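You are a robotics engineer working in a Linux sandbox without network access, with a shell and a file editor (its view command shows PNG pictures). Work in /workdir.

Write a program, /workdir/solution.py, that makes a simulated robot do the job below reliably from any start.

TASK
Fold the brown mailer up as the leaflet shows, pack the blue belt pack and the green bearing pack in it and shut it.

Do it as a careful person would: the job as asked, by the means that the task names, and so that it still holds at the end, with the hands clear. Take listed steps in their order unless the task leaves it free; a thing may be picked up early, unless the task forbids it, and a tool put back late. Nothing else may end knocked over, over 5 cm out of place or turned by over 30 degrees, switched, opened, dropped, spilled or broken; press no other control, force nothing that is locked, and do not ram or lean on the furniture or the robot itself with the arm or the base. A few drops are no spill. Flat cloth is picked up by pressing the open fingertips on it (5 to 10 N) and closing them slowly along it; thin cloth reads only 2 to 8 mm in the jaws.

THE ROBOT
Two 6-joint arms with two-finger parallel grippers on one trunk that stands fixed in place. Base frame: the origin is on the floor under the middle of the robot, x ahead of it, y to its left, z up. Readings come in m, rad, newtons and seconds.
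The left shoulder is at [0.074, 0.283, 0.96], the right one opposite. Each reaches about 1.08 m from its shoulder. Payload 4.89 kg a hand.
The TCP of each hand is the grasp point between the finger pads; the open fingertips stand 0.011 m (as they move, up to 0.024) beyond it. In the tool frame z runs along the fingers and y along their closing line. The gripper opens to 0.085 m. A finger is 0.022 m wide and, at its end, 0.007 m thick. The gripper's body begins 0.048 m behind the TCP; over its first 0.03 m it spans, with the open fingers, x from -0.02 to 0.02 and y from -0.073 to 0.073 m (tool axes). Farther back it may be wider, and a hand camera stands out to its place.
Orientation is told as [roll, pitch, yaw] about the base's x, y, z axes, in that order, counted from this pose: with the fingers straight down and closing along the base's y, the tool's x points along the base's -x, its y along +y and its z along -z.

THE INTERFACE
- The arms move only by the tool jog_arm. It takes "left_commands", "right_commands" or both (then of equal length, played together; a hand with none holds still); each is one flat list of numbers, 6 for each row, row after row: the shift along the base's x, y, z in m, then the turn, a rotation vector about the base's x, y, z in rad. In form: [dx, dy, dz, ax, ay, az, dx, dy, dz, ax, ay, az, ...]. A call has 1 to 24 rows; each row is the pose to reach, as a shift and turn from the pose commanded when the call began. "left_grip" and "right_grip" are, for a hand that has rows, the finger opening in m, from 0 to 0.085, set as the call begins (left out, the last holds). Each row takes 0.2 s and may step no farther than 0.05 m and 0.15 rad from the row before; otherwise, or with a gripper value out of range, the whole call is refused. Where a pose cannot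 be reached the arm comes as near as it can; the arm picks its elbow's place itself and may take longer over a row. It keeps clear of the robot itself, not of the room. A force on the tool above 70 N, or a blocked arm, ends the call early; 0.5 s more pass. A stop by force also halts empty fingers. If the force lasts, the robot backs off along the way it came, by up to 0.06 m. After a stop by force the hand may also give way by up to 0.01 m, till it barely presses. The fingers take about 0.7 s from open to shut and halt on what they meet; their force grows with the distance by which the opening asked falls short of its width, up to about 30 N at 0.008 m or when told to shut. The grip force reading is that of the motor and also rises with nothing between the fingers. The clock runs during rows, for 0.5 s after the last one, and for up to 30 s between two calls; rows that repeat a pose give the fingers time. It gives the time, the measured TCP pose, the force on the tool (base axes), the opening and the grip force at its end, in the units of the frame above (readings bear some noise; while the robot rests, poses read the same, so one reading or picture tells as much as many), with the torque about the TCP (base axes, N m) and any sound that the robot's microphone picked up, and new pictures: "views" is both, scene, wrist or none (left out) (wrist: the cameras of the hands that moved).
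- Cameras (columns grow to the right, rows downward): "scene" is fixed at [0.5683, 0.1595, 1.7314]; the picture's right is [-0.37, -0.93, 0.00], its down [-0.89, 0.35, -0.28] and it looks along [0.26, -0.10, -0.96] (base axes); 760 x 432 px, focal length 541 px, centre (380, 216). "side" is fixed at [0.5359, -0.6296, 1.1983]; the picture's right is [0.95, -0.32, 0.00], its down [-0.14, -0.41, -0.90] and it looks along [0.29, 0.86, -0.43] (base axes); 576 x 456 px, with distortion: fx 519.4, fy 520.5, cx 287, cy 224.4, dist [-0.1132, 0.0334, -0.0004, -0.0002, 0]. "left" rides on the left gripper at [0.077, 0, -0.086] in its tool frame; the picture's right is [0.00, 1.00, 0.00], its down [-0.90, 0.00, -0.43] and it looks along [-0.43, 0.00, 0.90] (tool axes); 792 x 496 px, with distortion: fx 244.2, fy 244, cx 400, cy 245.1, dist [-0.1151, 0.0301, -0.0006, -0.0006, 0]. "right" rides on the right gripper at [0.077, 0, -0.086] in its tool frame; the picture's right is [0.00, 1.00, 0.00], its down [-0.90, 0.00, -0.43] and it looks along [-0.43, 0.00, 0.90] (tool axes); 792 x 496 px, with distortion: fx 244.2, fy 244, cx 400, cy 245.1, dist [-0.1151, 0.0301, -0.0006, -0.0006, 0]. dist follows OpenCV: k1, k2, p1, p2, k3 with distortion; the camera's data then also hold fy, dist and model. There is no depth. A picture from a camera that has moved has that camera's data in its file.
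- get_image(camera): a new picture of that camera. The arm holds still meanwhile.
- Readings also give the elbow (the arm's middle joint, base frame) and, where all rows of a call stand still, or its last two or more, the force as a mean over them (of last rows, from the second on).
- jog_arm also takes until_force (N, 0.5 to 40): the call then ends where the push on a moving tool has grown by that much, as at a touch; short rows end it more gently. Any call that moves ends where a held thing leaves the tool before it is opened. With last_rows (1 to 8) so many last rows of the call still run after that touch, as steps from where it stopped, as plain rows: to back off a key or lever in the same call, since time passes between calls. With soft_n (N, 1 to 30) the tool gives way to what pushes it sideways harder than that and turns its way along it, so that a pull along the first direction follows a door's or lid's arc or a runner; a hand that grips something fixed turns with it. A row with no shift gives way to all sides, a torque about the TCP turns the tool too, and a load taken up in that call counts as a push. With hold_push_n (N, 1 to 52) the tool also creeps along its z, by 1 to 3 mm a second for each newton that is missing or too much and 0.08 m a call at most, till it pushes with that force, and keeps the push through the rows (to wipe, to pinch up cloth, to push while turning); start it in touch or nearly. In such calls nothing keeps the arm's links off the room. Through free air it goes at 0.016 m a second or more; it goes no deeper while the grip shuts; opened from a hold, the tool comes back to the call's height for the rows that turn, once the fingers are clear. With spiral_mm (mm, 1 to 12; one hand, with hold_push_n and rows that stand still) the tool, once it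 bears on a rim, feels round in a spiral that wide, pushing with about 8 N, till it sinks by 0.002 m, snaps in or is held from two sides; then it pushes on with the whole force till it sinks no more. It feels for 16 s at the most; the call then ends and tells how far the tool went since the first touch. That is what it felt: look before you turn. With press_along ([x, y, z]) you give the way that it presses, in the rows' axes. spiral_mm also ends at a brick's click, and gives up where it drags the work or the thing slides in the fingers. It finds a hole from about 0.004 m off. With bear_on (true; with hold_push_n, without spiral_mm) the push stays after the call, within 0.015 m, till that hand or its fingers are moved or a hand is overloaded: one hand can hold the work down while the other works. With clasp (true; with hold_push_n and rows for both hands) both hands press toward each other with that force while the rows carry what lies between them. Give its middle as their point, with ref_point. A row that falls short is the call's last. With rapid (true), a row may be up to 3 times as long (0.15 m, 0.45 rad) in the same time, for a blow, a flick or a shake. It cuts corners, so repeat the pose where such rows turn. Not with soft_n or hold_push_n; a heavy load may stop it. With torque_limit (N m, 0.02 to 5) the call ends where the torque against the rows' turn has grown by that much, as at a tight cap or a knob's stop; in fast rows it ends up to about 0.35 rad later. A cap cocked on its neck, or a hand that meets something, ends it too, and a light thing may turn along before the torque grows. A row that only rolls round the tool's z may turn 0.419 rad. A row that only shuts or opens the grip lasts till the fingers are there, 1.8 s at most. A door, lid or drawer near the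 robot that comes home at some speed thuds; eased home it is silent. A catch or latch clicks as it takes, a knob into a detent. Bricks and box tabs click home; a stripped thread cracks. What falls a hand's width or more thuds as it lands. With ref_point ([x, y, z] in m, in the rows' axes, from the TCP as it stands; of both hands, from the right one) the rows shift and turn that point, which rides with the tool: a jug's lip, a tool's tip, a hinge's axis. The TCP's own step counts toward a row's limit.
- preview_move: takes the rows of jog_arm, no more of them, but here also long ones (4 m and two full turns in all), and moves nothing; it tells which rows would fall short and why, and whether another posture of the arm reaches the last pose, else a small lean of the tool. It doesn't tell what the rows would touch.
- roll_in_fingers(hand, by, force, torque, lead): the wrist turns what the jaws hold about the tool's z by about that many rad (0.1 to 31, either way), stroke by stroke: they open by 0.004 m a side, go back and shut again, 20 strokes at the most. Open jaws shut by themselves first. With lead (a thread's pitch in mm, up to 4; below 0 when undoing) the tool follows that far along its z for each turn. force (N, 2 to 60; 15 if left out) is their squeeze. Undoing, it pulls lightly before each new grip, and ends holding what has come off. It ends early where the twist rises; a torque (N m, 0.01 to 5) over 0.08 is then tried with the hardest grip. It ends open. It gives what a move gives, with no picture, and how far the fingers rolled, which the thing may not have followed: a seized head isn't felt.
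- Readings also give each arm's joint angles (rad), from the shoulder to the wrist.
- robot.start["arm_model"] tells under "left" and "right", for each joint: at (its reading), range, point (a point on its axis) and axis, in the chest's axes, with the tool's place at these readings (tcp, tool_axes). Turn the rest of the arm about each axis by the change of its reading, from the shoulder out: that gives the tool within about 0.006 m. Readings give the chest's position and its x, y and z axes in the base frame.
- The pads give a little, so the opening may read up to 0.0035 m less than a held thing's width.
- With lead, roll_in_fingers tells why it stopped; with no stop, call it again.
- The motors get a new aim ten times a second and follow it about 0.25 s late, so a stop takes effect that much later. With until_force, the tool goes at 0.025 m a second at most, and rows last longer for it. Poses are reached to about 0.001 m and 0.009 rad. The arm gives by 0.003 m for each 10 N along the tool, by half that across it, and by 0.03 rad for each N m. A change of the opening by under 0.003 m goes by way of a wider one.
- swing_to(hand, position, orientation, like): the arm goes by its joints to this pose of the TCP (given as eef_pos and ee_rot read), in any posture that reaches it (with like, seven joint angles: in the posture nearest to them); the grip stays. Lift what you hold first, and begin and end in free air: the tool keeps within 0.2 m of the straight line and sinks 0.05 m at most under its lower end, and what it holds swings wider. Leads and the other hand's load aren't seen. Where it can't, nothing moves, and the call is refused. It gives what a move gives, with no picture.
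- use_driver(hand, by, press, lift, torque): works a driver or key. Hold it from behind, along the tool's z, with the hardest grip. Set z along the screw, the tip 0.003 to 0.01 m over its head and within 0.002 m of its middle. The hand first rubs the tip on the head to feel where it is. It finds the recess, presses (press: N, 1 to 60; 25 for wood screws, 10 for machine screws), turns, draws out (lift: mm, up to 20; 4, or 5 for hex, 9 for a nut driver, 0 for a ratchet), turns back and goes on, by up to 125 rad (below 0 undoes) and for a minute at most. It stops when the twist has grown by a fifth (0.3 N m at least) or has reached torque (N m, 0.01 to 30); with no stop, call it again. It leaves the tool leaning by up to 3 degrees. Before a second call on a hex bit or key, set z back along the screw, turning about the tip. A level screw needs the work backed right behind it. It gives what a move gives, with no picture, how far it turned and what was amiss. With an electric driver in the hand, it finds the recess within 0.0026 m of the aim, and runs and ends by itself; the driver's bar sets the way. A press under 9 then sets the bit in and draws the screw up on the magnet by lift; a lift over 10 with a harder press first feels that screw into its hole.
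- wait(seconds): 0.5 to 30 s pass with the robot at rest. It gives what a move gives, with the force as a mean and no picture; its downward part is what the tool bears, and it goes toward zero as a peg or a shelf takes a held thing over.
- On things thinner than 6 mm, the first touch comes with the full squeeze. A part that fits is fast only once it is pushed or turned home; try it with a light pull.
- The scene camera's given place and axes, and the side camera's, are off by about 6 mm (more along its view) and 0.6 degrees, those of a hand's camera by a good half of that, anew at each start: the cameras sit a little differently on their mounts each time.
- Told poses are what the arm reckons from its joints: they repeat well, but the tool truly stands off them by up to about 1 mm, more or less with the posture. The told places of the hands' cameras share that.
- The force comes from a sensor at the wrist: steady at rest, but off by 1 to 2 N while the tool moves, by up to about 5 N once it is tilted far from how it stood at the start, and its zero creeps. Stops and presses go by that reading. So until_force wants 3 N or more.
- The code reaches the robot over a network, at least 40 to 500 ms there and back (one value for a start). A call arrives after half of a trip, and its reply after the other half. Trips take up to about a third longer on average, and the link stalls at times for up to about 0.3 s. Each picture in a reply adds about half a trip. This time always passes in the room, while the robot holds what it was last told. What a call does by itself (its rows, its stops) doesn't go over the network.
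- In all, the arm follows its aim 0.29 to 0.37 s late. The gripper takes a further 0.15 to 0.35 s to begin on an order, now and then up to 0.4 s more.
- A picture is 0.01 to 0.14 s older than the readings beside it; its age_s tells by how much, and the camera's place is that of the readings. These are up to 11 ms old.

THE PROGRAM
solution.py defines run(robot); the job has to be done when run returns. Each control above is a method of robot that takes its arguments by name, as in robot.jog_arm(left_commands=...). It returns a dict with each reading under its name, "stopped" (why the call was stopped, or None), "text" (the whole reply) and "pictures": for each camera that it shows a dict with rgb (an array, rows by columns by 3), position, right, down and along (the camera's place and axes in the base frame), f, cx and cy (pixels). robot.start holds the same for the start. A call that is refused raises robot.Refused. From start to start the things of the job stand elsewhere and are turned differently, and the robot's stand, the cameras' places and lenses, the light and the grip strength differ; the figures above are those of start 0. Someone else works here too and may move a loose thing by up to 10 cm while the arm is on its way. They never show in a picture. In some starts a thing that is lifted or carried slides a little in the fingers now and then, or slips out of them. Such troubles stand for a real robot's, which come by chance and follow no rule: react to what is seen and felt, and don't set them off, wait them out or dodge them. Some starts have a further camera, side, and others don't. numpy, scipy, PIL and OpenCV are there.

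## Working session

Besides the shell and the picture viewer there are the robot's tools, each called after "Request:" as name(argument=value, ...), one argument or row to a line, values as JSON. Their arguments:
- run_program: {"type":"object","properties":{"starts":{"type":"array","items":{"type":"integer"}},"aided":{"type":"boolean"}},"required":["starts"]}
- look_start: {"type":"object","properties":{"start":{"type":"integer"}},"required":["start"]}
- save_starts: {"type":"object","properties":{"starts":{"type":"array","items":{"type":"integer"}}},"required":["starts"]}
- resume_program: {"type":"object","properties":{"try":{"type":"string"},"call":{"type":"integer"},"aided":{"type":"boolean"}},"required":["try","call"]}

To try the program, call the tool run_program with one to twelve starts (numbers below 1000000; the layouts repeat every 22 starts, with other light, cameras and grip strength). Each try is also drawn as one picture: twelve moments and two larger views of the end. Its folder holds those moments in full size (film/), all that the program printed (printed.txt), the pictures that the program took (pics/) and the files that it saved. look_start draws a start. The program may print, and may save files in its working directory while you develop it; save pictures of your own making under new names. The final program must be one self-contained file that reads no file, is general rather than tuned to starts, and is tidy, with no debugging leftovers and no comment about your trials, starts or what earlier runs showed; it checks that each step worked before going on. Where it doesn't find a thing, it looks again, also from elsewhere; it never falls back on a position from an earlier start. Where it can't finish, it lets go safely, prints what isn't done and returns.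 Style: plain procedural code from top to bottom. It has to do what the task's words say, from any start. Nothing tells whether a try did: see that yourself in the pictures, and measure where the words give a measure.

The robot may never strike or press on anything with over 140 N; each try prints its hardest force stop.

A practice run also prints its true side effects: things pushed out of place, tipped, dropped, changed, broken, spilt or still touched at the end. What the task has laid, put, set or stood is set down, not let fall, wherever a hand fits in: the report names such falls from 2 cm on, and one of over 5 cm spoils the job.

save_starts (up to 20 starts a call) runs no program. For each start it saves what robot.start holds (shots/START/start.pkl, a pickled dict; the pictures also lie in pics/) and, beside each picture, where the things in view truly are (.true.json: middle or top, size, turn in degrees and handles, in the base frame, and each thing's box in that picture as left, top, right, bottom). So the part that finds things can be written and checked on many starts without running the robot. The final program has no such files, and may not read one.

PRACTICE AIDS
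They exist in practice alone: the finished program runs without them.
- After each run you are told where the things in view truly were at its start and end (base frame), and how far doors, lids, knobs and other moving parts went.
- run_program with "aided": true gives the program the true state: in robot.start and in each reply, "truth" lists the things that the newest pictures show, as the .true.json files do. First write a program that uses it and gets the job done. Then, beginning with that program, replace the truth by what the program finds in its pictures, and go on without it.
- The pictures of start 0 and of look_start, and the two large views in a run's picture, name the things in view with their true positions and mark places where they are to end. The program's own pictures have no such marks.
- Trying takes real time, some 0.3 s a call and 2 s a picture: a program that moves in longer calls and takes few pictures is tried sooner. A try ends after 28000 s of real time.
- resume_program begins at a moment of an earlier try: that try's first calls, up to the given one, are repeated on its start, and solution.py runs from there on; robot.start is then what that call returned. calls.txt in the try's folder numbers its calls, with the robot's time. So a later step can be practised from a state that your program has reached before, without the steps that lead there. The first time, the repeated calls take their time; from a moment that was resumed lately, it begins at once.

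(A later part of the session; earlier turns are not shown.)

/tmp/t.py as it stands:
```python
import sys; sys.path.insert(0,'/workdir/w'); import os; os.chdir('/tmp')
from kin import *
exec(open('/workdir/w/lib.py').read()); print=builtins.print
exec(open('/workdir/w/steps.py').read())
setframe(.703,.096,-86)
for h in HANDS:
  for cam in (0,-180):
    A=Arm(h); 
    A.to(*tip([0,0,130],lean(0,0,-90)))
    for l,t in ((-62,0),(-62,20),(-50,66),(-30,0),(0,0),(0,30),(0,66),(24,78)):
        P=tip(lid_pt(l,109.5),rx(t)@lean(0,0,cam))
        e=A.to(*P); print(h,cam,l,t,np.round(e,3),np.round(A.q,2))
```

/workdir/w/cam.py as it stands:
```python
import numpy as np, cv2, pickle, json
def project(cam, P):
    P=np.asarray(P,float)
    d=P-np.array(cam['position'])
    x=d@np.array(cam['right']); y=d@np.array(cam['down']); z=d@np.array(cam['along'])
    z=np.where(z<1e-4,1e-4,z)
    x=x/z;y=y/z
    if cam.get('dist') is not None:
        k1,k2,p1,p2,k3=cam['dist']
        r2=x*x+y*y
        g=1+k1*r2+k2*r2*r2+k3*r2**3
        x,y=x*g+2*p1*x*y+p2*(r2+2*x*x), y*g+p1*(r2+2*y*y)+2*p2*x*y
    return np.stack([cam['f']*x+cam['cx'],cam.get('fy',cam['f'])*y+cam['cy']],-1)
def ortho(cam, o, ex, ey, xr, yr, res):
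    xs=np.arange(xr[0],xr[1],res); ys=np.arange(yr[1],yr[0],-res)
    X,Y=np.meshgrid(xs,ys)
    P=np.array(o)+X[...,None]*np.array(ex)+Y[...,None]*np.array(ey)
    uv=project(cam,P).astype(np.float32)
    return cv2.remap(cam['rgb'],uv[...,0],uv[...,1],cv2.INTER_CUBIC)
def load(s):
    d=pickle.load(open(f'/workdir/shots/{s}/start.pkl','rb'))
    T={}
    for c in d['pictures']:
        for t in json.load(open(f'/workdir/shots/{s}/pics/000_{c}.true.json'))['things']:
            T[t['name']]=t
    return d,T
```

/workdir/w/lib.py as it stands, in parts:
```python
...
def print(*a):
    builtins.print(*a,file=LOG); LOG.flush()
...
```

```bash
cd /workdir; ./lg 050_start12 . 40; ./lg 050_start31 . 40; ./lg 050_start34 . 34; ./lg 050_start9 . 40
```

```text
/workdir/runs/050_start12
== survey call 0 
#2 3s survey L(-75.7 147.2 170.8) F(0 -0 0) w0.0/35 R(-64.9 -152.7 170.9) F(1 -0 -0) w0.0/31 
#5 7s survey L(-75.8 147.3 171.0) F(0 0 0) w0.0/35 R(-64.2 -151.6 170.8) F(-0 0 -0) w0.0/31 
   PACK blue 5 0.40 (-272 89) -7 true (-271 89 13) -8
   PACK green 5 0.38 (185 199) -16 true (191 197 13) -18
== feel_table call 7 edge 601.0 112.2 -2.2
#8 16s reach_corners L(152.8 71.5 111.5) F(0 -0 -0) w0.0/35 R(-153.2 71.4 111.6) F(1 -0 -0) w0.0/32 
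   LOOK #10 reach_corners ok=1 a=0.77 (602 125 -2.0) off(0.8 -2.0 -0.1 t0) back=-0
#11 18s reach_corners L(152.8 71.9 15.9) F(0 0 0) w0.0/35 R(-153.4 71.7 16.1) F(0 0 0) w0.0/31 
   LOOK #13 reach_corners ok=1 a=0.56 (601 126 -2.5) off(2.6 -2.2 0.3 t0) back=-0
#14 23s feel_table L(153.3 72.3 4.4) F(1 -0 1) w0.0/35 TOUCH
#15 24s feel_table R(-152.9 70.6 6.7) F(0 0 1) w0.0/31 TOUCH
#16 26s reach_corners L(153.1 71.7 111.0) F(0 0 -0) w0.0/34 R(-153.6 71.3 111.8) F(0 0 -1) w0.0/32 
   LOOK #18 reach_corners ok=1 a=0.83 (601 125 -2.2) off(1.8 -1.7 0.0 t0) back=-0
#19 28s reach_corners L(152.1 71.6 15.5) F(0 -0 -0) w0.0/35 R(-153.9 71.4 15.8) F(0 0 0) w0.0/31 
   LOOK #21 reach_corners ok=1 a=0.62 (601 126 -2.4) off(2.0 -2.4 0.3 t0) back=-0
#22 30s feel_table L(152.1 71.7 4.3) F(0 -0 2) w0.0/35 TOUCH
#23 32s feel_table R(-153.9 70.2 6.9) F(0 0 1) w0.0/30 TOUCH
#24 33s reach_corners L(152.2 71.5 111.2) F(-0 -0 -0) w0.0/35 R(-154.2 71.6 111.6) F(0 -0 -0) w0.0/31 
   LOOK #26 reach_corners ok=1 a=0.78 (601 125 -2.2) off(1.9 -1.8 0.1 t0) back=-0
#27 36s reach_corners L(152.1 71.4 15.8) F(-0 -0 0) w0.0/34 R(-154.2 71.9 15.6) F(-0 -0 0) w0.0/31 
   LOOK #29 reach_corners ok=1 a=0.61 (601 126 -2.4) off(1.9 -2.4 0.2 t0) back=-0
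#30 38s feel_table L(151.6 71.4 4.2) F(1 -0 0) w0.0/35 TOUCH
#31 39s feel_table R(-154.2 70.9 6.9) F(0 0 1) w0.0/32 TOUCH
GIVE UP GiveUp('the fingers did not get down beside the mailer')
off(1.9 -2.4 0.2 t0) back=-0
#35 41s let_go L(152.3 71.2 8.2) F(1 0 4) w20.0/0 
#36 47s let_go L(123.0 68.7 125.1) F(-0 0 -0) w20.0/0 
#37 49s let_go R(-154.4 71.0 8.8) F(-0 -0 -1) w20.0/0 
#38 54s let_go R(-173.7 61.2 127.9) F(0 -0 -1) w20.0/0 
END cpu 10
Not done, the mailer is not packed and shut: the fingers did not get down beside the mailer.
/workdir/runs/050_start31
== survey call 0 
#2 3s survey L(16.5 164.7 170.7) F(-0 1 -0) w0.0/19 R(-136.6 -92.6 170.7) F(-0 -0 0) w0.0/19 
#5 7s survey L(16.9 165.0 170.9) F(-1 0 -1) w0.0/19 R(-136.6 -92.4 170.7) F(0 -0 -0) w0.0/18 
   PACK blue 5 0.37 (-220 281) 44 true (-220 280 11) 44
   PACK green 5 0.41 (348 101) -13 true (352 98 11) -14
== feel_table call 7 edge 619.8 136.8 31.1
#8 16s reach_corners L(152.6 72.2 111.1) F(0 1 -0) w0.0/18 R(-152.9 72.5 111.9) F(-1 0 -0) w0.0/18 
   LOOK #10 reach_corners ok=1 a=0.83 (620 150 30.8) off(0.2 -1.5 0.2 t0) back=-0
#11 18s reach_corners L(152.8 72.3 15.3) F(0 1 -1) w0.0/18 R(-153.2 72.0 15.5) F(-1 1 1) w0.0/18 
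   LOOK #13 reach_corners ok=1 a=0.68 (620 150 30.7) off(-0.2 -1.8 0.2 t0) back=-0
#14 21s feel_table L(152.5 72.1 2.9) F(-0 1 1) w0.0/19 TOUCH
#15 22s feel_table R(-153.6 71.6 5.5) F(-1 1 1) w0.0/18 TOUCH
#16 24s reach_corners L(152.5 72.2 111.2) F(1 1 0) w0.0/19 R(-153.4 71.6 111.9) F(-1 1 -0) w0.0/18 
   LOOK #18 reach_corners ok=1 a=0.83 (620 150 30.8) off(-0.1 -1.7 0.2 t0) back=-0
#19 26s reach_corners L(152.7 72.4 15.3) F(1 1 1) w0.0/18 R(-152.9 71.8 16.2) F(-1 0 0) w0.0/19 
   LOOK #21 reach_corners ok=1 a=0.68 (621 151 30.8) off(-0.6 -1.6 0.1 t0) back=-0
#22 28s feel_table L(152.2 72.7 2.9) F(0 1 2) w0.0/18 TOUCH
#23 29s feel_table R(-153.5 72.2 5.4) F(-0 0 1) w0.0/19 TOUCH
#24 31s reach_corners L(151.8 72.5 111.5) F(-0 -0 -1) w0.0/19 R(-153.7 72.1 111.9) F(-1 0 -1) w0.0/18 
   LOOK #26 reach_corners ok=1 a=0.84 (620 150 30.8) off(-0.1 -1.5 0.2 t0) back=-0
#27 33s reach_corners L(152.1 72.2 15.4) F(1 1 -0) w0.0/18 R(-153.1 72.3 16.2) F(-1 0 0) w0.0/18 
   LOOK #29 reach_corners ok=1 a=0.71 (621 150 30.8) off(-0.7 -1.5 0.1 t0) back=-0
#30 35s feel_table L(151.6 72.2 3.0) F(1 1 1) w0.0/18 TOUCH
#31 37s feel_table R(-153.6 72.4 5.6) F(-0 1 1) w0.0/18 TOUCH
GIVE UP GiveUp('the fingers did not get down beside the mailer')
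off(-0.7 -1.5 0.1 t0) back=-0
#35 39s let_go L(152.2 72.3 6.7) F(1 0 3) w19.9/0 
#36 45s let_go L(125.9 81.6 124.0) F(1 1 -0) w19.9/0 
#37 46s let_go R(-153.5 72.2 7.4) F(-1 0 -1) w19.9/0 
#38 52s let_go R(-170.4 74.2 126.9) F(-0 0 -0) w19.9/0 
END cpu 7
Not done, the mailer is not packed and shut: the fingers did not get down beside the mailer.
/workdir/runs/050_start34
== survey call 0 
#2 3s survey L(-75.4 147.3 170.8) F(-1 0 -0) w0.0/21 R(-64.5 -152.1 170.5) F(0 -1 1) w0.0/21 
#5 8s survey L(-75.3 147.6 170.6) F(-0 -0 0) w0.0/21 R(-64.5 -152.3 170.6) F(0 -0 0) w0.0/21 
   PACK blue 5 0.29 (-270 91) -7 true (-273 90 5) -8
   PACK green 5 0.32 (182 200) -19 true (188 200 5) -18
== feel_table call 7 edge 601.7 112.4 -2.1
#8 17s reach_corners L(152.8 72.2 111.4) F(-0 0 0) w0.0/21 R(-153.6 72.0 111.2) F(1 -0 1) w0.0/21 
   LOOK #10 reach_corners ok=1 a=0.77 (604 123 -2.2) off(-1.2 0.4 0.0 t0) back=-0
#11 20s reach_corners L(153.2 72.1 15.8) F(1 0 1) w0.0/21 R(-153.1 71.9 15.2) F(0 -0 1) w0.0/21 
   LOOK #13 reach_corners ok=1 a=0.62 (603 122 -1.8) off(0.3 1.2 -0.3 t0) back=-0
#14 22s feel_table L(153.5 72.1 -1.8) F(1 0 2) w0.0/20 TOUCH
#15 24s feel_table R(-152.3 72.2 -1.3) F(0 1 2) w0.0/21 TOUCH
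== bring_to_edge call 15 edge 602.1 111.7 -1.6
#16 29s drag_blank L(147.6 67.2 3.1) F(-0 2 5) w0.0/16 R(-147.9 66.4 2.2) F(-1 1 0) w0.0/22 
#17 31s drag_blank L(150.6 70.0 101.1) F(0 1 0) w0.0/21 R(-150.9 69.6 101.5) F(-0 0 0) w0.0/21 
   LOOK #19 drag_blank ok=1 a=0.75 (723 39 0.0) off(-1.8 0.6 -0.0 t0) back=0
== fold_walls call 19 edge 722.6 29.3 0.2
#20 34s raise_back_wall R(0.1 -93.6 33.7) F(1 1 0) w60.1/0 
#21 37s raise_back_wall L(-175.4 175.1 67.8) F(2 4 4) w0.0/21 
#22 40s raise_back_wall R(-0.4 -93.6 -15.4) F(1 1 1) w60.1/0 
#23 42s raise_back_wall L(-72.2 175.8 14.2) F(1 4 4) w0.0/21 
#24 44s raise_back_wall R(-0.3 -93.5 18.3) F(1 1 -0) w60.1/0 
#25 46s raise_back_wall R(-10.2 -1.4 28.6) F(0 1 1) w60.1/0 
#26 48s bear/raise_back_wall R(-9.7 -0.7 16.9) F(1 1 1) w60.1/0 TOUCH
#27 50s pres/raise_back_wall R(-9.4 0.4 10.9) F(-0 6 26) w61.2/3 
#28 54s raise_back_wall L(-72.8 -11.6 98.8) F(2 5 5) w0.0/21 
#29 56s raise_back_wall L(-72.2 -27.6 86.9) F(-0 27 27) w0.0/20 
#30 61s raise_back_wall L(-200.3 0.3 134.6) F(1 0 0) w0.0/22 
#31 63s ease/raise_back_wall R(-9.6 -1.8 14.9) F(1 1 -0) w64.4/0 
#32 66s raise_back_wall R(149.5 -144.4 109.4) F(1 1 1) w64.4/0 
   LOOK #33 fold_walls ok=1 a=0.90 (730 30 -4.2) off(1.4 1.7 0.2 t0) front=-2 lw=16
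#34 71s hold_base L(32.2 17.5 14.4) F(0 -0 -0) w40.0/0 
#35 73s bear/hold_base L(31.9 17.3 3.4) F(0 -0 1) w40.0/0 TOUCH
#36 75s pres/hold_base L(32.8 17.1 2.6) F(-3 2 24) w42.0/5 
The mailer is folded, packed and shut.
/workdir/runs/050_start9
== survey call 0 
#2 3s survey L(16.6 164.8 170.1) F(-1 -0 0) w0.0/22 R(-137.4 -93.2 170.4) F(0 0 1) w0.0/22 
#5 7s survey L(16.5 165.0 170.3) F(0 -0 0) w0.0/22 R(-137.4 -93.0 170.6) F(0 0 0) w0.0/22 
   PACK blue 5 0.34 (-220 281) 44 true (-222 282 7) 44
   PACK green 5 0.38 (346 102) -13 true (350 99 7) -14
== feel_table call 7 edge 622.5 138.5 30.9
#8 17s reach_corners L(152.9 71.7 111.6) F(-0 0 1) w0.0/22 R(-153.3 72.1 111.8) F(0 -0 -0) w0.0/21 
   LOOK #10 reach_corners ok=1 a=0.72 (623 149 31.3) off(-1.3 1.0 -0.3 t0) back=-0
#11 19s reach_corners L(152.8 72.1 15.3) F(-0 -0 1) w0.0/21 R(-152.8 72.1 15.6) F(0 0 0) w0.0/22 
   LOOK #13 reach_corners ok=1 a=0.67 (622 148 31.5) off(-0.3 1.3 -0.6 t0) back=-0
#14 22s feel_table L(153.4 71.7 -0.7) F(0 -0 2) w0.0/22 TOUCH
#15 24s feel_table R(-152.1 72.3 0.4) F(0 0 0) w0.0/22 TOUCH
== bring_to_edge call 15 edge 622.4 137.8 31.4
#16 29s drag_blank L(147.5 67.1 3.0) F(-2 2 6) w0.0/22 R(-148.6 67.3 4.2) F(-3 2 8) w0.0/17 
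#17 31s drag_blank L(150.6 69.5 101.6) F(0 -0 0) w0.0/21 R(-151.3 69.8 101.6) F(0 -0 0) w0.0/22 
   LOOK #19 drag_blank ok=1 a=0.74 (716 80 16.8) off(-1.4 0.1 -0.4 t0) back=0
#20 36s reach_corners L(152.7 72.1 111.5) F(0 0 1) w0.0/22 R(-152.9 71.9 111.7) F(1 0 -0) w0.0/22 
   LOOK #22 reach_corners ok=1 a=0.79 (716 80 16.7) off(-1.6 0.5 -0.3 t0) back=0
#23 39s reach_corners L(152.6 72.0 15.7) F(0 -0 1) w0.0/22 R(-153.0 72.4 15.7) F(0 -0 0) w0.0/21 
   LOOK #25 reach_corners ok=1 a=0.64 (715 79 17.0) off(-0.5 0.7 -0.5 t0) back=0
#26 41s bring_to_edge L(153.0 71.3 1.6) F(0 0 1) w0.0/22 R(-152.6 71.9 1.8) F(1 -0 0) w0.0/22 
#27 44s drag_blank L(147.7 67.0 2.7) F(-1 2 4) w0.0/22 R(-148.2 67.2 1.7) F(-0 0 0) w0.0/22 
#28 45s drag_blank L(151.0 69.7 101.6) F(0 0 1) w0.0/22 R(-151.3 70.3 101.3) F(0 -0 -0) w0.0/22 
   LOOK #30 drag_blank ok=1 a=0.78 (722 40 0.3) off(-1.3 0.2 -0.4 t0) back=0
== fold_walls call 30 edge 722.2 29.3 0.2
#31 48s raise_back_wall R(0.2 -93.5 33.7) F(2 -1 1) w60.8/0 
#32 51s raise_back_wall L(-175.0 174.8 67.3) F(-0 0 1) w0.0/22 
#33 54s raise_back_wall R(-0.0 -93.3 -15.0) F(2 -0 2) w60.8/0 
#34 56s raise_back_wall L(-72.1 174.3 14.2) F(-1 0 2) w0.0/22 
#35 58s raise_back_wall R(-0.7 -93.5 19.0) F(1 -0 0) w60.8/0 
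#36 60s raise_back_wall R(-10.6 -0.8 28.7) F(1 -0 2) w60.8/0 
#37 61s bear/raise_back_wall R(-10.3 -0.8 17.6) F(2 -1 1) w60.8/0 TOUCH
#38 64s pres/raise_back_wall R(-9.8 0.4 11.2) F(-2 3 27) w61.1/5 
#39 68s raise_back_wall L(-72.0 -12.0 98.8) F(-2 2 1) w0.0/22 
#40 70s raise_back_wall L(-71.4 -29.0 87.0) F(-5 20 24) w0.0/22 
#41 76s raise_back_wall L(-200.0 -0.6 134.3) F(0 0 0) w0.0/22 
#42 77s ease/raise_back_wall R(-10.2 -2.6 15.3) F(2 -0 1) w64.3/0 
#43 80s raise_back_wall R(150.0 -143.4 109.5) F(1 -0 1) w64.3/0 
   LOOK #44 fold_walls ok=1 a=0.92 (731 30 -4.0) off(-0.1 -1.3 -0.0 t0) front=-2 lw=15
#45 83s hold_base L(32.7 16.6 13.0) F(-0 0 0) w40.0/0 
The mailer is folded, packed and shut.
```

```bash
cd /workdir; ls runs/050_start12 runs/050_start12/film; cat n/M.py; cat n/t.py
```

```text
runs/050_start12:
calls.txt
d001_scene.png
d003_left.png
d004_right.png
d006_left.png
d007_right.png
d009_left.png
d010_right.png
d012_left.png
d013_right.png
d017_left.png
d018_right.png
d020_left.png
d021_right.png
d025_left.png
d026_right.png
d028_left.png
d029_right.png
d032_scene.png
d033_left.png
d034_right.png
data.pkl
film
film.png
log.txt
pics
printed.txt
solution.py
states.txt

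runs/050_start12/film:
00_0s.png
01_0s.png
02_7s.png
03_16s.png
04_23s.png
05_28s.png
06_33s.png
07_39s.png
08_39s.png
09_47s.png
10_55s.png
11_55s.png
import cv2,numpy as np,sys
def M(fs,out='/tmp/a.png',sz=(792,496),n=2):
    ims=[cv2.resize(cv2.imread(f) if isinstance(f,str) else f,sz) for f in fs]
    while len(ims)%n: ims.append(ims[0]*0)
    cv2.imwrite(out,np.vstack([np.hstack(ims[i:i+n]) for i in range(0,len(ims),n)]))
if __name__=='__main__': M(['/workdir/runs/'+a for a in sys.argv[1:]],n=2 if len(sys.argv)<6 else 3,sz=(792,496) if len(sys.argv)<6 else (528,330))
import sys,pickle,json,time,glob
sys.path.insert(0,'/workdir/w')
exec(open('/workdir/n/a_base.py').read()); exec(open('/workdir/n/b_see.py').read())
import cam as C
np.set_printoptions(precision=2,suppress=True,linewidth=200)
NAMES={'front wall':'front','back wall':'back','lid':'lid','tuck flap':'flap'}
for h in HANDS:
    NAMES.update({h+' outer wall':h+' outer',h+' wall top':h+' top',h+' inner wall':h+' inner',h+' front ear':h+' front ear',h+' back ear':h+' back ear',h+' lid wing':h+' wing'})
def overlay(shot,q,reach=3):
    im=np.clip(shot['rgb'][...,::-1]*(200/np.percentile(shot['rgb'],95)),0,255).astype(np.uint8).copy()
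    q={**q,**shot.get('fixed',{})}
    m=silhouette(shot,q)[::2,::2]; im[(m-cv2.erode(m,np.ones((2,2))))>0]=(255,0,0)
    mm=match_outline(shot,q,reach)
    if mm:
        R,t=place_panels(q); P=np.einsum('nij,nj->ni',R[mm['panel']],mm['flat'])+t[mm['panel']]; px=project(shot,q,P)[0]
        px=px+mm['normal']*(mm['goal']-(px*mm['normal']).sum(1))[:,None]
        for p in px: cv2.circle(im,(int(round(p[0])),int(round(p[1]))),1,(0,0,255),-1)
    return im
def mos(ims,n=2,sz=None):
    sz=sz or (ims[0].shape[1],ims[0].shape[0]); ims=[cv2.resize(i,sz) for i in ims]
    while len(ims)%n: ims.append(ims[0]*0)
    cv2.imwrite('/tmp/m.png',np.vstack([np.hstack(ims[i:i+n]) for i in range(0,len(ims),n)]))
def truth_q(q,tr):
    q=dict(q); T={t['name']:t for t in tr}
    for k,v in NAMES.items():
        if 'brown mailer '+k in T: q[v]=T['brown mailer '+k]['now']
    if 'brown mailer' in T:
        m=T['brown mailer']; a=m['yaw']; A=[(0,0)]; B=[m['centre'][:2]]
        for k,p in {'left outer wall':(-93.3,0),'right outer wall':(93.3,0),'front wall':(0,-56.5),'back wall':(0,56.5)}.items():
            if 'brown mailer '+k in T: A.append(p); B.append(T['brown mailer '+k]['pivot'][:2])
        A=vec(*A); B=1000*vec(*B)
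        if len(A)>2:
            a0=A-A.mean(0); b0=B-B.mean(0); a=float(np.clip(np.degrees(np.arctan2((a0[:,0]*b0[:,1]-a0[:,1]*b0[:,0]).sum(),(a0*b0).sum())),a-.5,a+.5))
        q['x'],q['y']=(B-A@rz(a)[:2,:2].T).mean(0); q['yaw']=a
    return q
def load_run(r):
    D=pickle.load(open('/workdir/runs/%s/data.pkl'%r,'rb')); q=flat_mailer(0,0,0)
    for d in D:
        q=truth_q(q,d['truth'] or []); d['q']=q
        d['shot']=lambda d=d: make_shot(d['c'],{**d['cam'],'rgb':cv2.imread('/workdir/runs/%s/d%03d_%s.png'%(r,d['n'],d['c']))[...,::-1]})
    return D
CAM={(h,i):(3 if i<3 else 0.35) for h in HANDS for i in range(6)}
import base64
def states(r):
    out={}
    for l in open('/workdir/runs/%s/states.txt'%r):
        a=l.split(); out[a[0]]=pickle.loads(base64.b64decode(a[2]))
    return out
def cardim(sh):
    c=cardness(sh); im=np.dstack([np.nan_to_num(c)*255]*3).astype(np.uint8); im[np.isnan(c)]=(0,0,160); return im
```

```bash
cd /workdir; ./lg 050_start9 "== pack_both" 90 | cut -c1-190; ./lg 050_start34 "== pack_both" 60 | cut -c1-170 | grep -E "GRIP|PACK|LOOK|=="
```

```text
/workdir/runs/050_start9
== pack_both call 179 edge 633.6 97.6 -89.7
   GRIP ['right', 0, 0, 'stow', 0, 8, 45, 67, np.float64(-15.490726138521154)]
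#180 384s pick_up R(-171.6 -343.1 129.2) F(-0 0 1) w85.1/0 
   PACK blue 1 0.35 (-168 -345) -15 true (-171 -345 8) -15
#182 386s pick_up R(-167.5 -344.5 44.5) F(-1 0 0) w67.2/0 
   PACK blue 1 0.37 (-168 -345) -15 true (-171 -345 8) -15
#184 389s pick_up R(-167.5 -344.8 12.4) F(-1 -0 1) w67.2/0 
#185 391s pick_up R(-167.5 -344.8 8.0) F(-1 0 1) w44.5/27 
#186 395s carry R(0.1 -0.5 30.1) F(-1 0 0) w44.5/27 
#187 396s carry R(-0.3 -0.6 13.0) F(-1 0 0) w44.5/26 
#188 398s carry R(-0.3 -0.5 14.0) F(-0 0 1) w50.4/0 
#189 402s carry R(199.9 1.2 138.1) F(-1 -0 0) w49.9/0 
   LOOK #191 stow ok=1 a=0.78 (633 108 -89.5) off(0.7 -0.9 0.1 t0) lw=50 rw=49
   PACK blue 2 0.39 (-4 2) -1 true (-3 0 11) -1
#194 407s push_blue_back L(-4.3 -38.6 28.4) F(-1 0 0) w36.5/0 
#195 408s push_blue_back L(-4.3 -38.9 9.1) F(-1 0 0) w36.5/0 
#196 410s push_blue_back L(-5.1 -6.3 9.5) F(-1 -0 0) w36.5/0 
#197 412s push_blue_back L(-200.3 0.2 136.6) F(-1 0 0) w36.5/0 
   LOOK #199 stow ok=1 a=0.81 (633 108 -89.6) off(0.9 -1.3 0.2 t0) lw=50 rw=49
   PACK blue 2 0.37 (-4 29) -0 true (-4 28 11) 1
   GRIP ['left', 90, 15, 'shift', 0, 3.5, 75, 85, np.float64(-72.41593573577853)]
#202 418s pick_up L(-277.0 244.2 116.3) F(-0 1 0) w85.1/0 
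   PACK green 1 0.39 (-303 239) -72 true (-304 240 8) -73
#204 420s pick_up L(-294.6 242.1 41.7) F(-1 1 0) w85.1/0 
   PACK green 1 0.29 (-383 236) -75 true (-386 237 8) -78
#206 422s pick_up L(-294.4 241.9 110.9) F(-0 1 0) w85.1/0 
#207 427s pick_up L(-200.6 0.2 148.5) F(-1 1 0) w85.1/0 
   GRIP ['left', 90, 41, 'shift', 0, 3.5, 75, 85, np.float64(-75.41593573577853)]
#208 431s pick_up L(-311.2 254.7 97.1) F(-1 1 1) w85.1/0 
   PACK green 1 0.31 (-385 238) -78 true (-386 237 8) -78
#210 433s pick_up L(-362.1 243.0 38.4) F(-1 1 1) w85.1/0 
   PACK green 1 0.25 (-385 238) -78 true (-386 237 8) -78
#212 436s pick_up L(-382.4 238.5 13.3) F(-1 2 1) w85.1/0 
#213 438s pick_up L(-384.9 238.0 10.9) F(-1 2 1) w74.9/26 
#214 440s carry L(-225.5 25.2 20.7) F(-1 2 1) w74.9/27 
#215 442s carry L(-225.5 25.4 10.7) F(-1 1 2) w74.9/27 TOUCH
#216 444s carry L(-223.6 25.2 13.0) F(-1 2 1) w82.9/0 
#217 447s carry L(-200.3 -0.1 147.4) F(-1 0 0) w82.9/0 
   LOOK #219 stow ok=1 a=0.81 (625 83 -83.7) off(-0.5 -2.6 -0.5 t0) lw=50 rw=49
   PACK green 2 0.34 (-248 60) 75 true (-247 61 8) 75
   GRIP ['left', -270, 0, 'stow', 0, 3.5, 75, 85, np.float64(74.65725738014578)]
#222 453s pick_up L(-247.9 59.8 116.5) F(-1 0 1) w82.9/0 
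   PACK green 1 0.41 (-247 62) 75 true (-247 61 8) 75
#224 455s pick_up L(-246.2 67.6 100.0) F(-0 0 0) w82.9/0 the left forearm leant on something, up to 67 N | hardest press of base, trunk or arm so far: 63 N | stopped in row 3 (left hand): th
   PACK green 1 0.40 (-247 62) 75 true (-247 62 8) 74
#226 458s pick_up L(-239.3 69.8 94.6) F(-1 0 -0) w82.9/0 the left forearm leant on something, up to 81 N | hardest press of base, trunk or arm so far: 80 N | stopped in row 2 (left hand): th
#227 460s pick_up L(-239.5 69.2 164.7) F(-0 0 0) w82.9/0 hardest press of base, trunk or arm so far: 80 N
#228 464s pick_up L(-200.2 -0.1 147.0) F(-0 0 0) w82.9/0 hardest press of base, trunk or arm so far: 80 N
   GRIP ['left', -270, 0, 'stow', 0, 3.5, 75, 85, np.float64(74.65725738014578)]
#229 468s pick_up L(-248.0 61.6 115.9) F(-1 -0 1) w82.9/0 hardest press of base, trunk or arm so far: 80 N
   PACK green 1 0.40 (-247 62) 75 true (-247 62 8) 74
#231 470s pick_up L(-244.2 67.8 98.1) F(-1 0 0) w82.9/0 the left forearm leant on something, up to 68 N | hardest press of base, trunk or arm so far: 80 N | stopped in row 3 (left hand): the
   PACK green 1 0.40 (-247 64) 72 true (-247 63 8) 73
#233 474s pick_up L(-237.9 70.0 92.3) F(-0 -0 0) w82.9/0 the left forearm leant on something, up to 80 N | hardest press of base, trunk or arm so far: 80 N | stopped in row 2 (left hand): th
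#234 475s pick_up L(-237.9 69.7 162.6) F(-1 -0 0) w82.9/0 hardest press of base, trunk or arm so far: 80 N
#235 479s pick_up L(-199.9 0.6 147.6) F(-1 1 -0) w82.9/0 hardest press of base, trunk or arm so far: 80 N
   GRIP ['left', -270, 0, 'stow', 0, 3.5, 75, 85, np.float64(71.65725738014578)]
#236 483s pick_up L(-247.3 63.9 115.9) F(-1 0 1) w82.9/0 hardest press of base, trunk or arm so far: 80 N
   PACK green 1 0.40 (-247 64) 72 true (-247 63 8) 73
#238 484s pick_up L(-248.2 70.9 77.1) F(-2 1 1) w82.9/0 the left forearm leant on something, up to 96 N | hardest press of base, trunk or arm so far: 92 N | stopped in row 3 (left hand): the
   PACK green 1 0.39 (-245 64) 72 true (-247 63 8) 73
#240 489s pick_up L(-244.7 63.5 10.6) F(-1 -0 0) w82.9/0 hardest press of base, trunk or arm so far: 92 N
#241 491s pick_up L(-244.4 63.2 8.1) F(-1 0 0) w75.2/27 hardest press of base, trunk or arm so far: 92 N
#242 497s carry L(-34.4 -20.3 83.6) F(-1 0 -0) w75.2/27 hardest press of base, trunk or arm so far: 92 N
#243 499s carry L(1.3 -20.4 30.3) F(-1 0 0) w75.2/27 hardest press of base, trunk or arm so far: 92 N
#244 501s carry L(0.6 -20.1 11.4) F(-1 0 1) w75.2/27 hardest press of base, trunk or arm so far: 92 N | TOUCH
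#245 503s carry L(0.6 -20.2 14.2) F(-1 0 1) w82.9/0 hardest press of base, trunk or arm so far: 92 N
#246 506s carry L(-199.5 -0.2 146.5) F(-0 -0 0) w82.9/0 hardest press of base, trunk or arm so far: 92 N
   LOOK #248 stow ok=1 a=0.84 (623 82 -83.8) off(-0.7 -0.4 -0.4 t0) lw=50 rw=49
   PACK green 2 0.47 (5 -18) -0 true (1 -20 11) -0
== crease_lid call 250 edge 623.0 72.3 -84.0
#251 511s hold_box R(98.5 -41.3 66.0) F(-1 1 1) w0.0/22 hardest press of base, trunk or arm so far: 92 N
#252 513s bear/hold_box R(98.4 -41.6 58.1) F(-0 1 2) w0.0/17 hardest press of base, trunk or arm so far: 92 N | TOUCH
#253 515s pres/hold_box R(99.4 -41.4 56.2) F(5 -5 18) w0.0/17 hardest press of base, trunk or arm so far: 92 N
#254 519s take_lid L(0.6 179.8 127.9) F(-1 -0 1) w60.0/0 hardest press of base, trunk or arm so far: 92 N
#255 522s take_lid L(0.6 27.5 176.8) F(-0 1 0) w60.0/0 hardest press of base, trunk or arm so far: 92 N
#256 523s take_lid L(0.7 56.4 157.3) F(-0 -0 0) w24.0/0 hardest press of base, trunk or arm so far: 92 N
#257 525s take_lid L(0.4 56.1 157.7) F(-1 1 1) w2.9/22 hardest press of base, trunk or arm so far: 92 N
#258 526s ease/crease_wings R(98.7 -41.4 63.6) F(-0 1 0) w0.0/22 hardest press of base, trunk or arm so far: 92 N
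#259 530s crease_wings R(149.4 -40.0 134.8) F(2 3 3) w0.0/22 hardest press of base, trunk or arm so far: 92 N
#260 532s crease_wings R(144.2 44.5 123.1) F(2 2 3) w0.0/22 hardest press of base, trunk or arm so far: 92 N
#261 536s crease_wings R(49.9 35.6 123.5) F(3 2 2) w0.0/22 hardest press of base, trunk or arm so far: 92 N
#262 537s crease_wings R(47.9 47.1 123.6) F(3 -3 3) w0.0/22 hardest press of base, trunk or arm so far: 92 N
#263 539s crease_wings R(56.5 -23.1 123.6) F(2 3 2) w0.0/22 hardest press of base, trunk or arm so far: 92 N
#264 541s crease_wings R(-145.6 44.3 123.8) F(2 2 3) w0.0/22 hardest press of base, trunk or arm so far: 92 N
#265 545s crease_wings R(-50.4 35.8 123.3) F(1 1 2) w0.0/22 hardest press of base, trunk or arm so far: 92 N
#266 546s crease_wings R(-48.4 48.0 123.5) F(2 -1 3) w0.0/22 hardest press of base, trunk or arm so far: 92 N
#267 548s crease_wings R(-55.7 -23.1 123.6) F(2 3 3) w0.0/22 hardest press of base, trunk or arm so far: 92 N
#268 552s crease_wings R(200.2 0.1 135.2) F(-1 0 0) w0.0/22 hardest press of base, trunk or arm so far: 92 N
#269 556s hold_box R(97.4 -29.5 66.6) F(-0 1 1) w0.0/22 hardest press of base, trunk or arm so far: 92 N
The mailer is folded, packed and shut.
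== pack_both call 171 edge 636.3 98.4 -89.8
   GRIP ['right', -180, 0, 'stow', 0, 8, 45, 67, np.float64(80.99692640853095)]
   PACK blue 1 0.29 (-116 -306) 81 true (-115 -304 8) 80
   PACK blue 1 0.29 (-116 -306) 81 true (-115 -304 8) 80
   LOOK #183 stow ok=1 a=0.86 (637 109 -90.0) off(-0.2 -0.6 0.3 t0) lw=50 rw=52
   PACK blue 2 0.38 (2 -2) -0 true (3 -2 11) -0
   LOOK #191 stow ok=1 a=0.85 (637 109 -89.9) off(-0.2 -0.9 0.2 t0) lw=50 rw=52
   PACK blue 2 0.39 (4 26) -0 true (3 27 11) -0
   GRIP ['left', -270, 0, 'stow', 0, 3.5, 75, 85, np.float64(68.91731209186571)]
   PACK green 1 0.28 (-202 197) -87 true (-202 197 8) -85
   GRIP ['left', -90, 0, 'stow', 0, 3.5, 75, 85, np.float64(-87.08268790813426)]
   PACK green 1 0.28 (-202 197) -87 true (-202 197 8) -85
   PACK green 1 0.26 (-202 197) -87 true (-202 197 8) -85
   LOOK #209 stow ok=1 a=0.86 (637 109 -89.9) off(-0.2 -0.8 0.2 t0) lw=50(53) rw=52
   PACK green 2 0.49 (0 -21) 3 true (1 -20 11) 1
== crease_lid call 211 edge 636.7 98.4 -89.7
```

View /workdir/runs/050_start9/film.png

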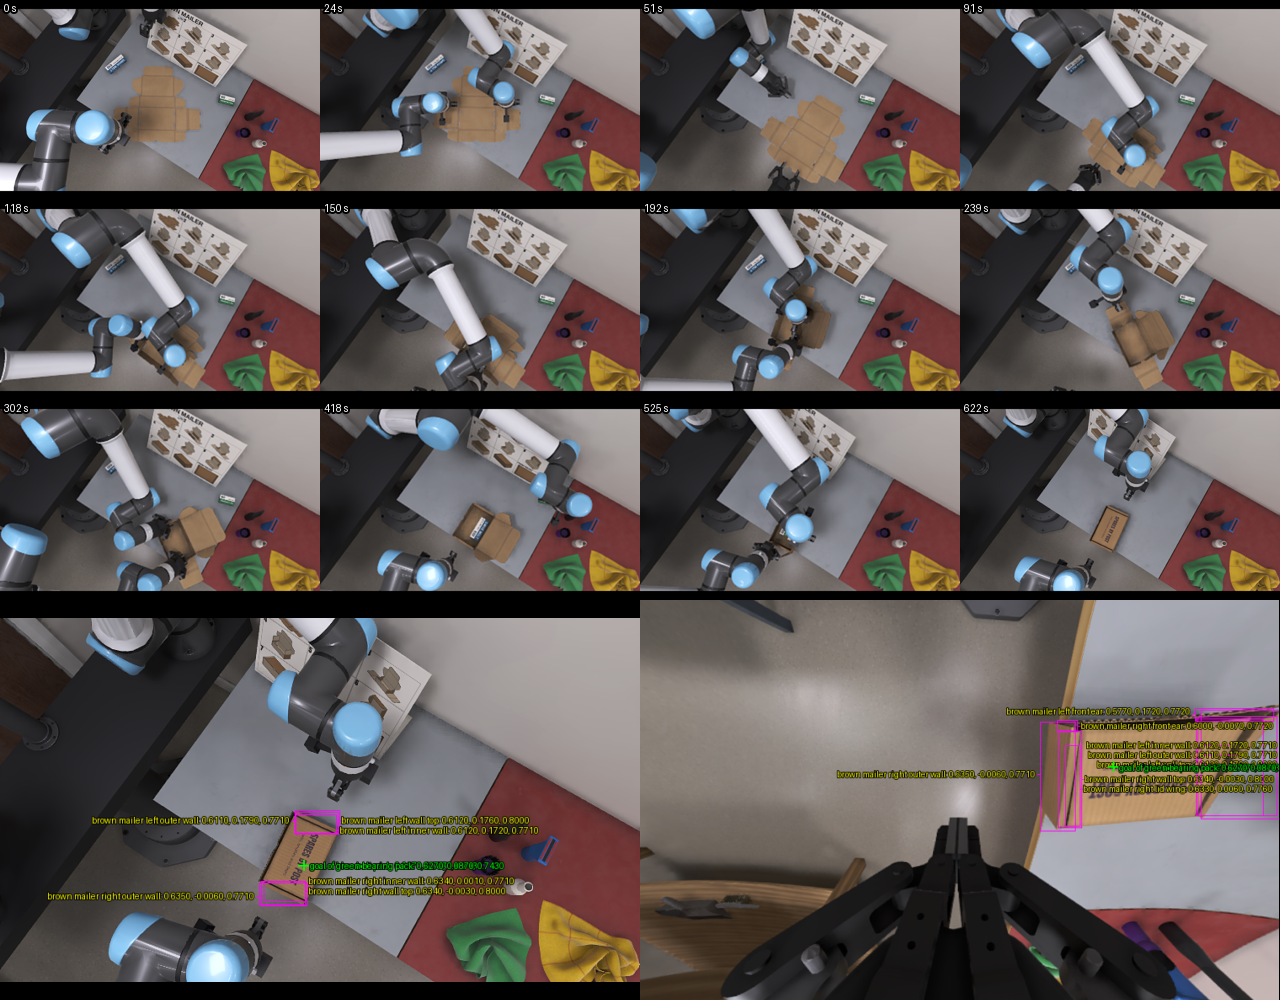

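```bash
cd /workdir; cat /tmp/scan.py 2>/dev/null | head -40; cat n/ed.py; python3 - <<'E'
import sys; sys.path.insert(0,'/workdir/w')
import cam as C
for n in (9,12):
    d,T=C.load(n)
    for k,v in T.items():
        if 'mailer ' not in k or 'leaflet' in k: print(n,k,{a:b for a,b in v.items() if a in('centre','size','yaw','top')})
E
grep -h "PACK" runs/04[237]_*/log.txt | head -0; python3 - <<'E'
# how far were packs moved by the other worker
import re,glob,numpy as np
for f in sorted(glob.glob('/workdir/runs/0[45]*/log.txt')):
    last={}
    for l in open(f):
        if l.startswith('== pack_both'): last={}
        m=re.search(r'PACK (\w+) 1 .*true \((-?\d+) (-?\d+) (-?\d+)\) (-?\d+)',l)
        if 'carry' in l or 'LOOK' in l: last={}
        if m:
            p=np.array([int(m[i]) for i in(2,3,5)])
            if m[1] in last and np.linalg.norm((p-last[m[1]])[:2])>15: print(f.split('/')[3],m[1],last[m[1]],p,round(np.linalg.norm((p-last[m[1]])[:2])))
            last[m[1]]=p
E
```

```text
import copy
pack_both=lambda:0
def prepare_sides(_p=prepare_sides):
    global GOAL2
    f=S['robot']; s0={k:copy.deepcopy(v) for k,v in S.items() if k!='robot'}; f0=copy.deepcopy(f.__dict__)
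    for cx in (660,700,740):
      for ins in (80,):
        for yaw in (-25,-30,-35,-40):
            S.update(copy.deepcopy(s0)); f.__dict__=copy.deepcopy(f0); f.bad={}; GOAL2=(cx,ins,yaw)
            _p(); roll_left()
            print(GOAL2,' '.join('%s.%s:%s=%.0f'%(k[0][:6],k[1],n,x[0]*(1 if n=='far' else 1000)) for k,v in f.bad.items() for n,x,l in zip('far elbow wrist limit low arm beam leaf box'.split(),v,(-1,.25,.25,.1,.06,.01,.02,.02,.01)) if x[0]<l),flush=True)
    raise SystemExit
def rep(f,a,b):
    s=open('/workdir/n/'+f).read(); assert s.count(a)==1,(f,a,s.count(a)); open('/workdir/n/'+f,'w').write(s.replace(a,b))
def fn(f,name,new):
    import re
    s=open('/workdir/n/'+f).read(); m=re.search(r'^def %s\(.*?(?=^\n\n(?:def |# ---|[A-Z_]+ =)|\Z)'%name,s,re.S|re.M); assert m,name
    open('/workdir/n/'+f,'w').write(s[:m.start()]+new.strip('\n')+'\n'+s[m.end():])
9 brown mailer {'centre': [0.621, 0.149, 0.741], 'size': [0.186, 0.113, 0.003], 'yaw': 31.0}
9 blue belt pack {'centre': [0.287, 0.276, 0.748], 'size': [0.11, 0.045, 0.016], 'yaw': -105.0}
9 green bearing pack {'centre': [0.871, 0.414, 0.748], 'size': [0.075, 0.04, 0.016], 'yaw': -163.0}
9 mailer leaflet {'centre': [0.58, 0.52, 0.883], 'size': [0.42, 0.15, 0.285], 'yaw': 0.0}
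12 brown mailer {'centre': [0.603, 0.123, 0.741], 'size': [0.186, 0.113, 0.003], 'yaw': -2.0}
12 blue belt pack {'centre': [0.333, 0.224, 0.748], 'size': [0.11, 0.045, 0.016], 'yaw': 170.0}
12 green bearing pack {'centre': [0.798, 0.315, 0.748], 'size': [0.075, 0.04, 0.016], 'yaw': -20.0}
12 mailer leaflet {'centre': [0.58, 0.52, 0.883], 'size': [0.42, 0.15, 0.285], 'yaw': 0.0}
041_start11 green [263 230 -29] [222 177 -25] 67
042_start16 blue [-304  314   -5] [-304  334   -4] 20
042_start6 blue [-227  260   62] [-220  197   60] 63
043_start16 blue [-282  325   -7] [-289  249   -6] 76
047_start29 blue [-259  255   49] [-269  268   43] 16
047_start35 green [253 279  30] [266 221  24] 59
050_start9 green [-304  240  -73] [-386  237  -78] 82
```

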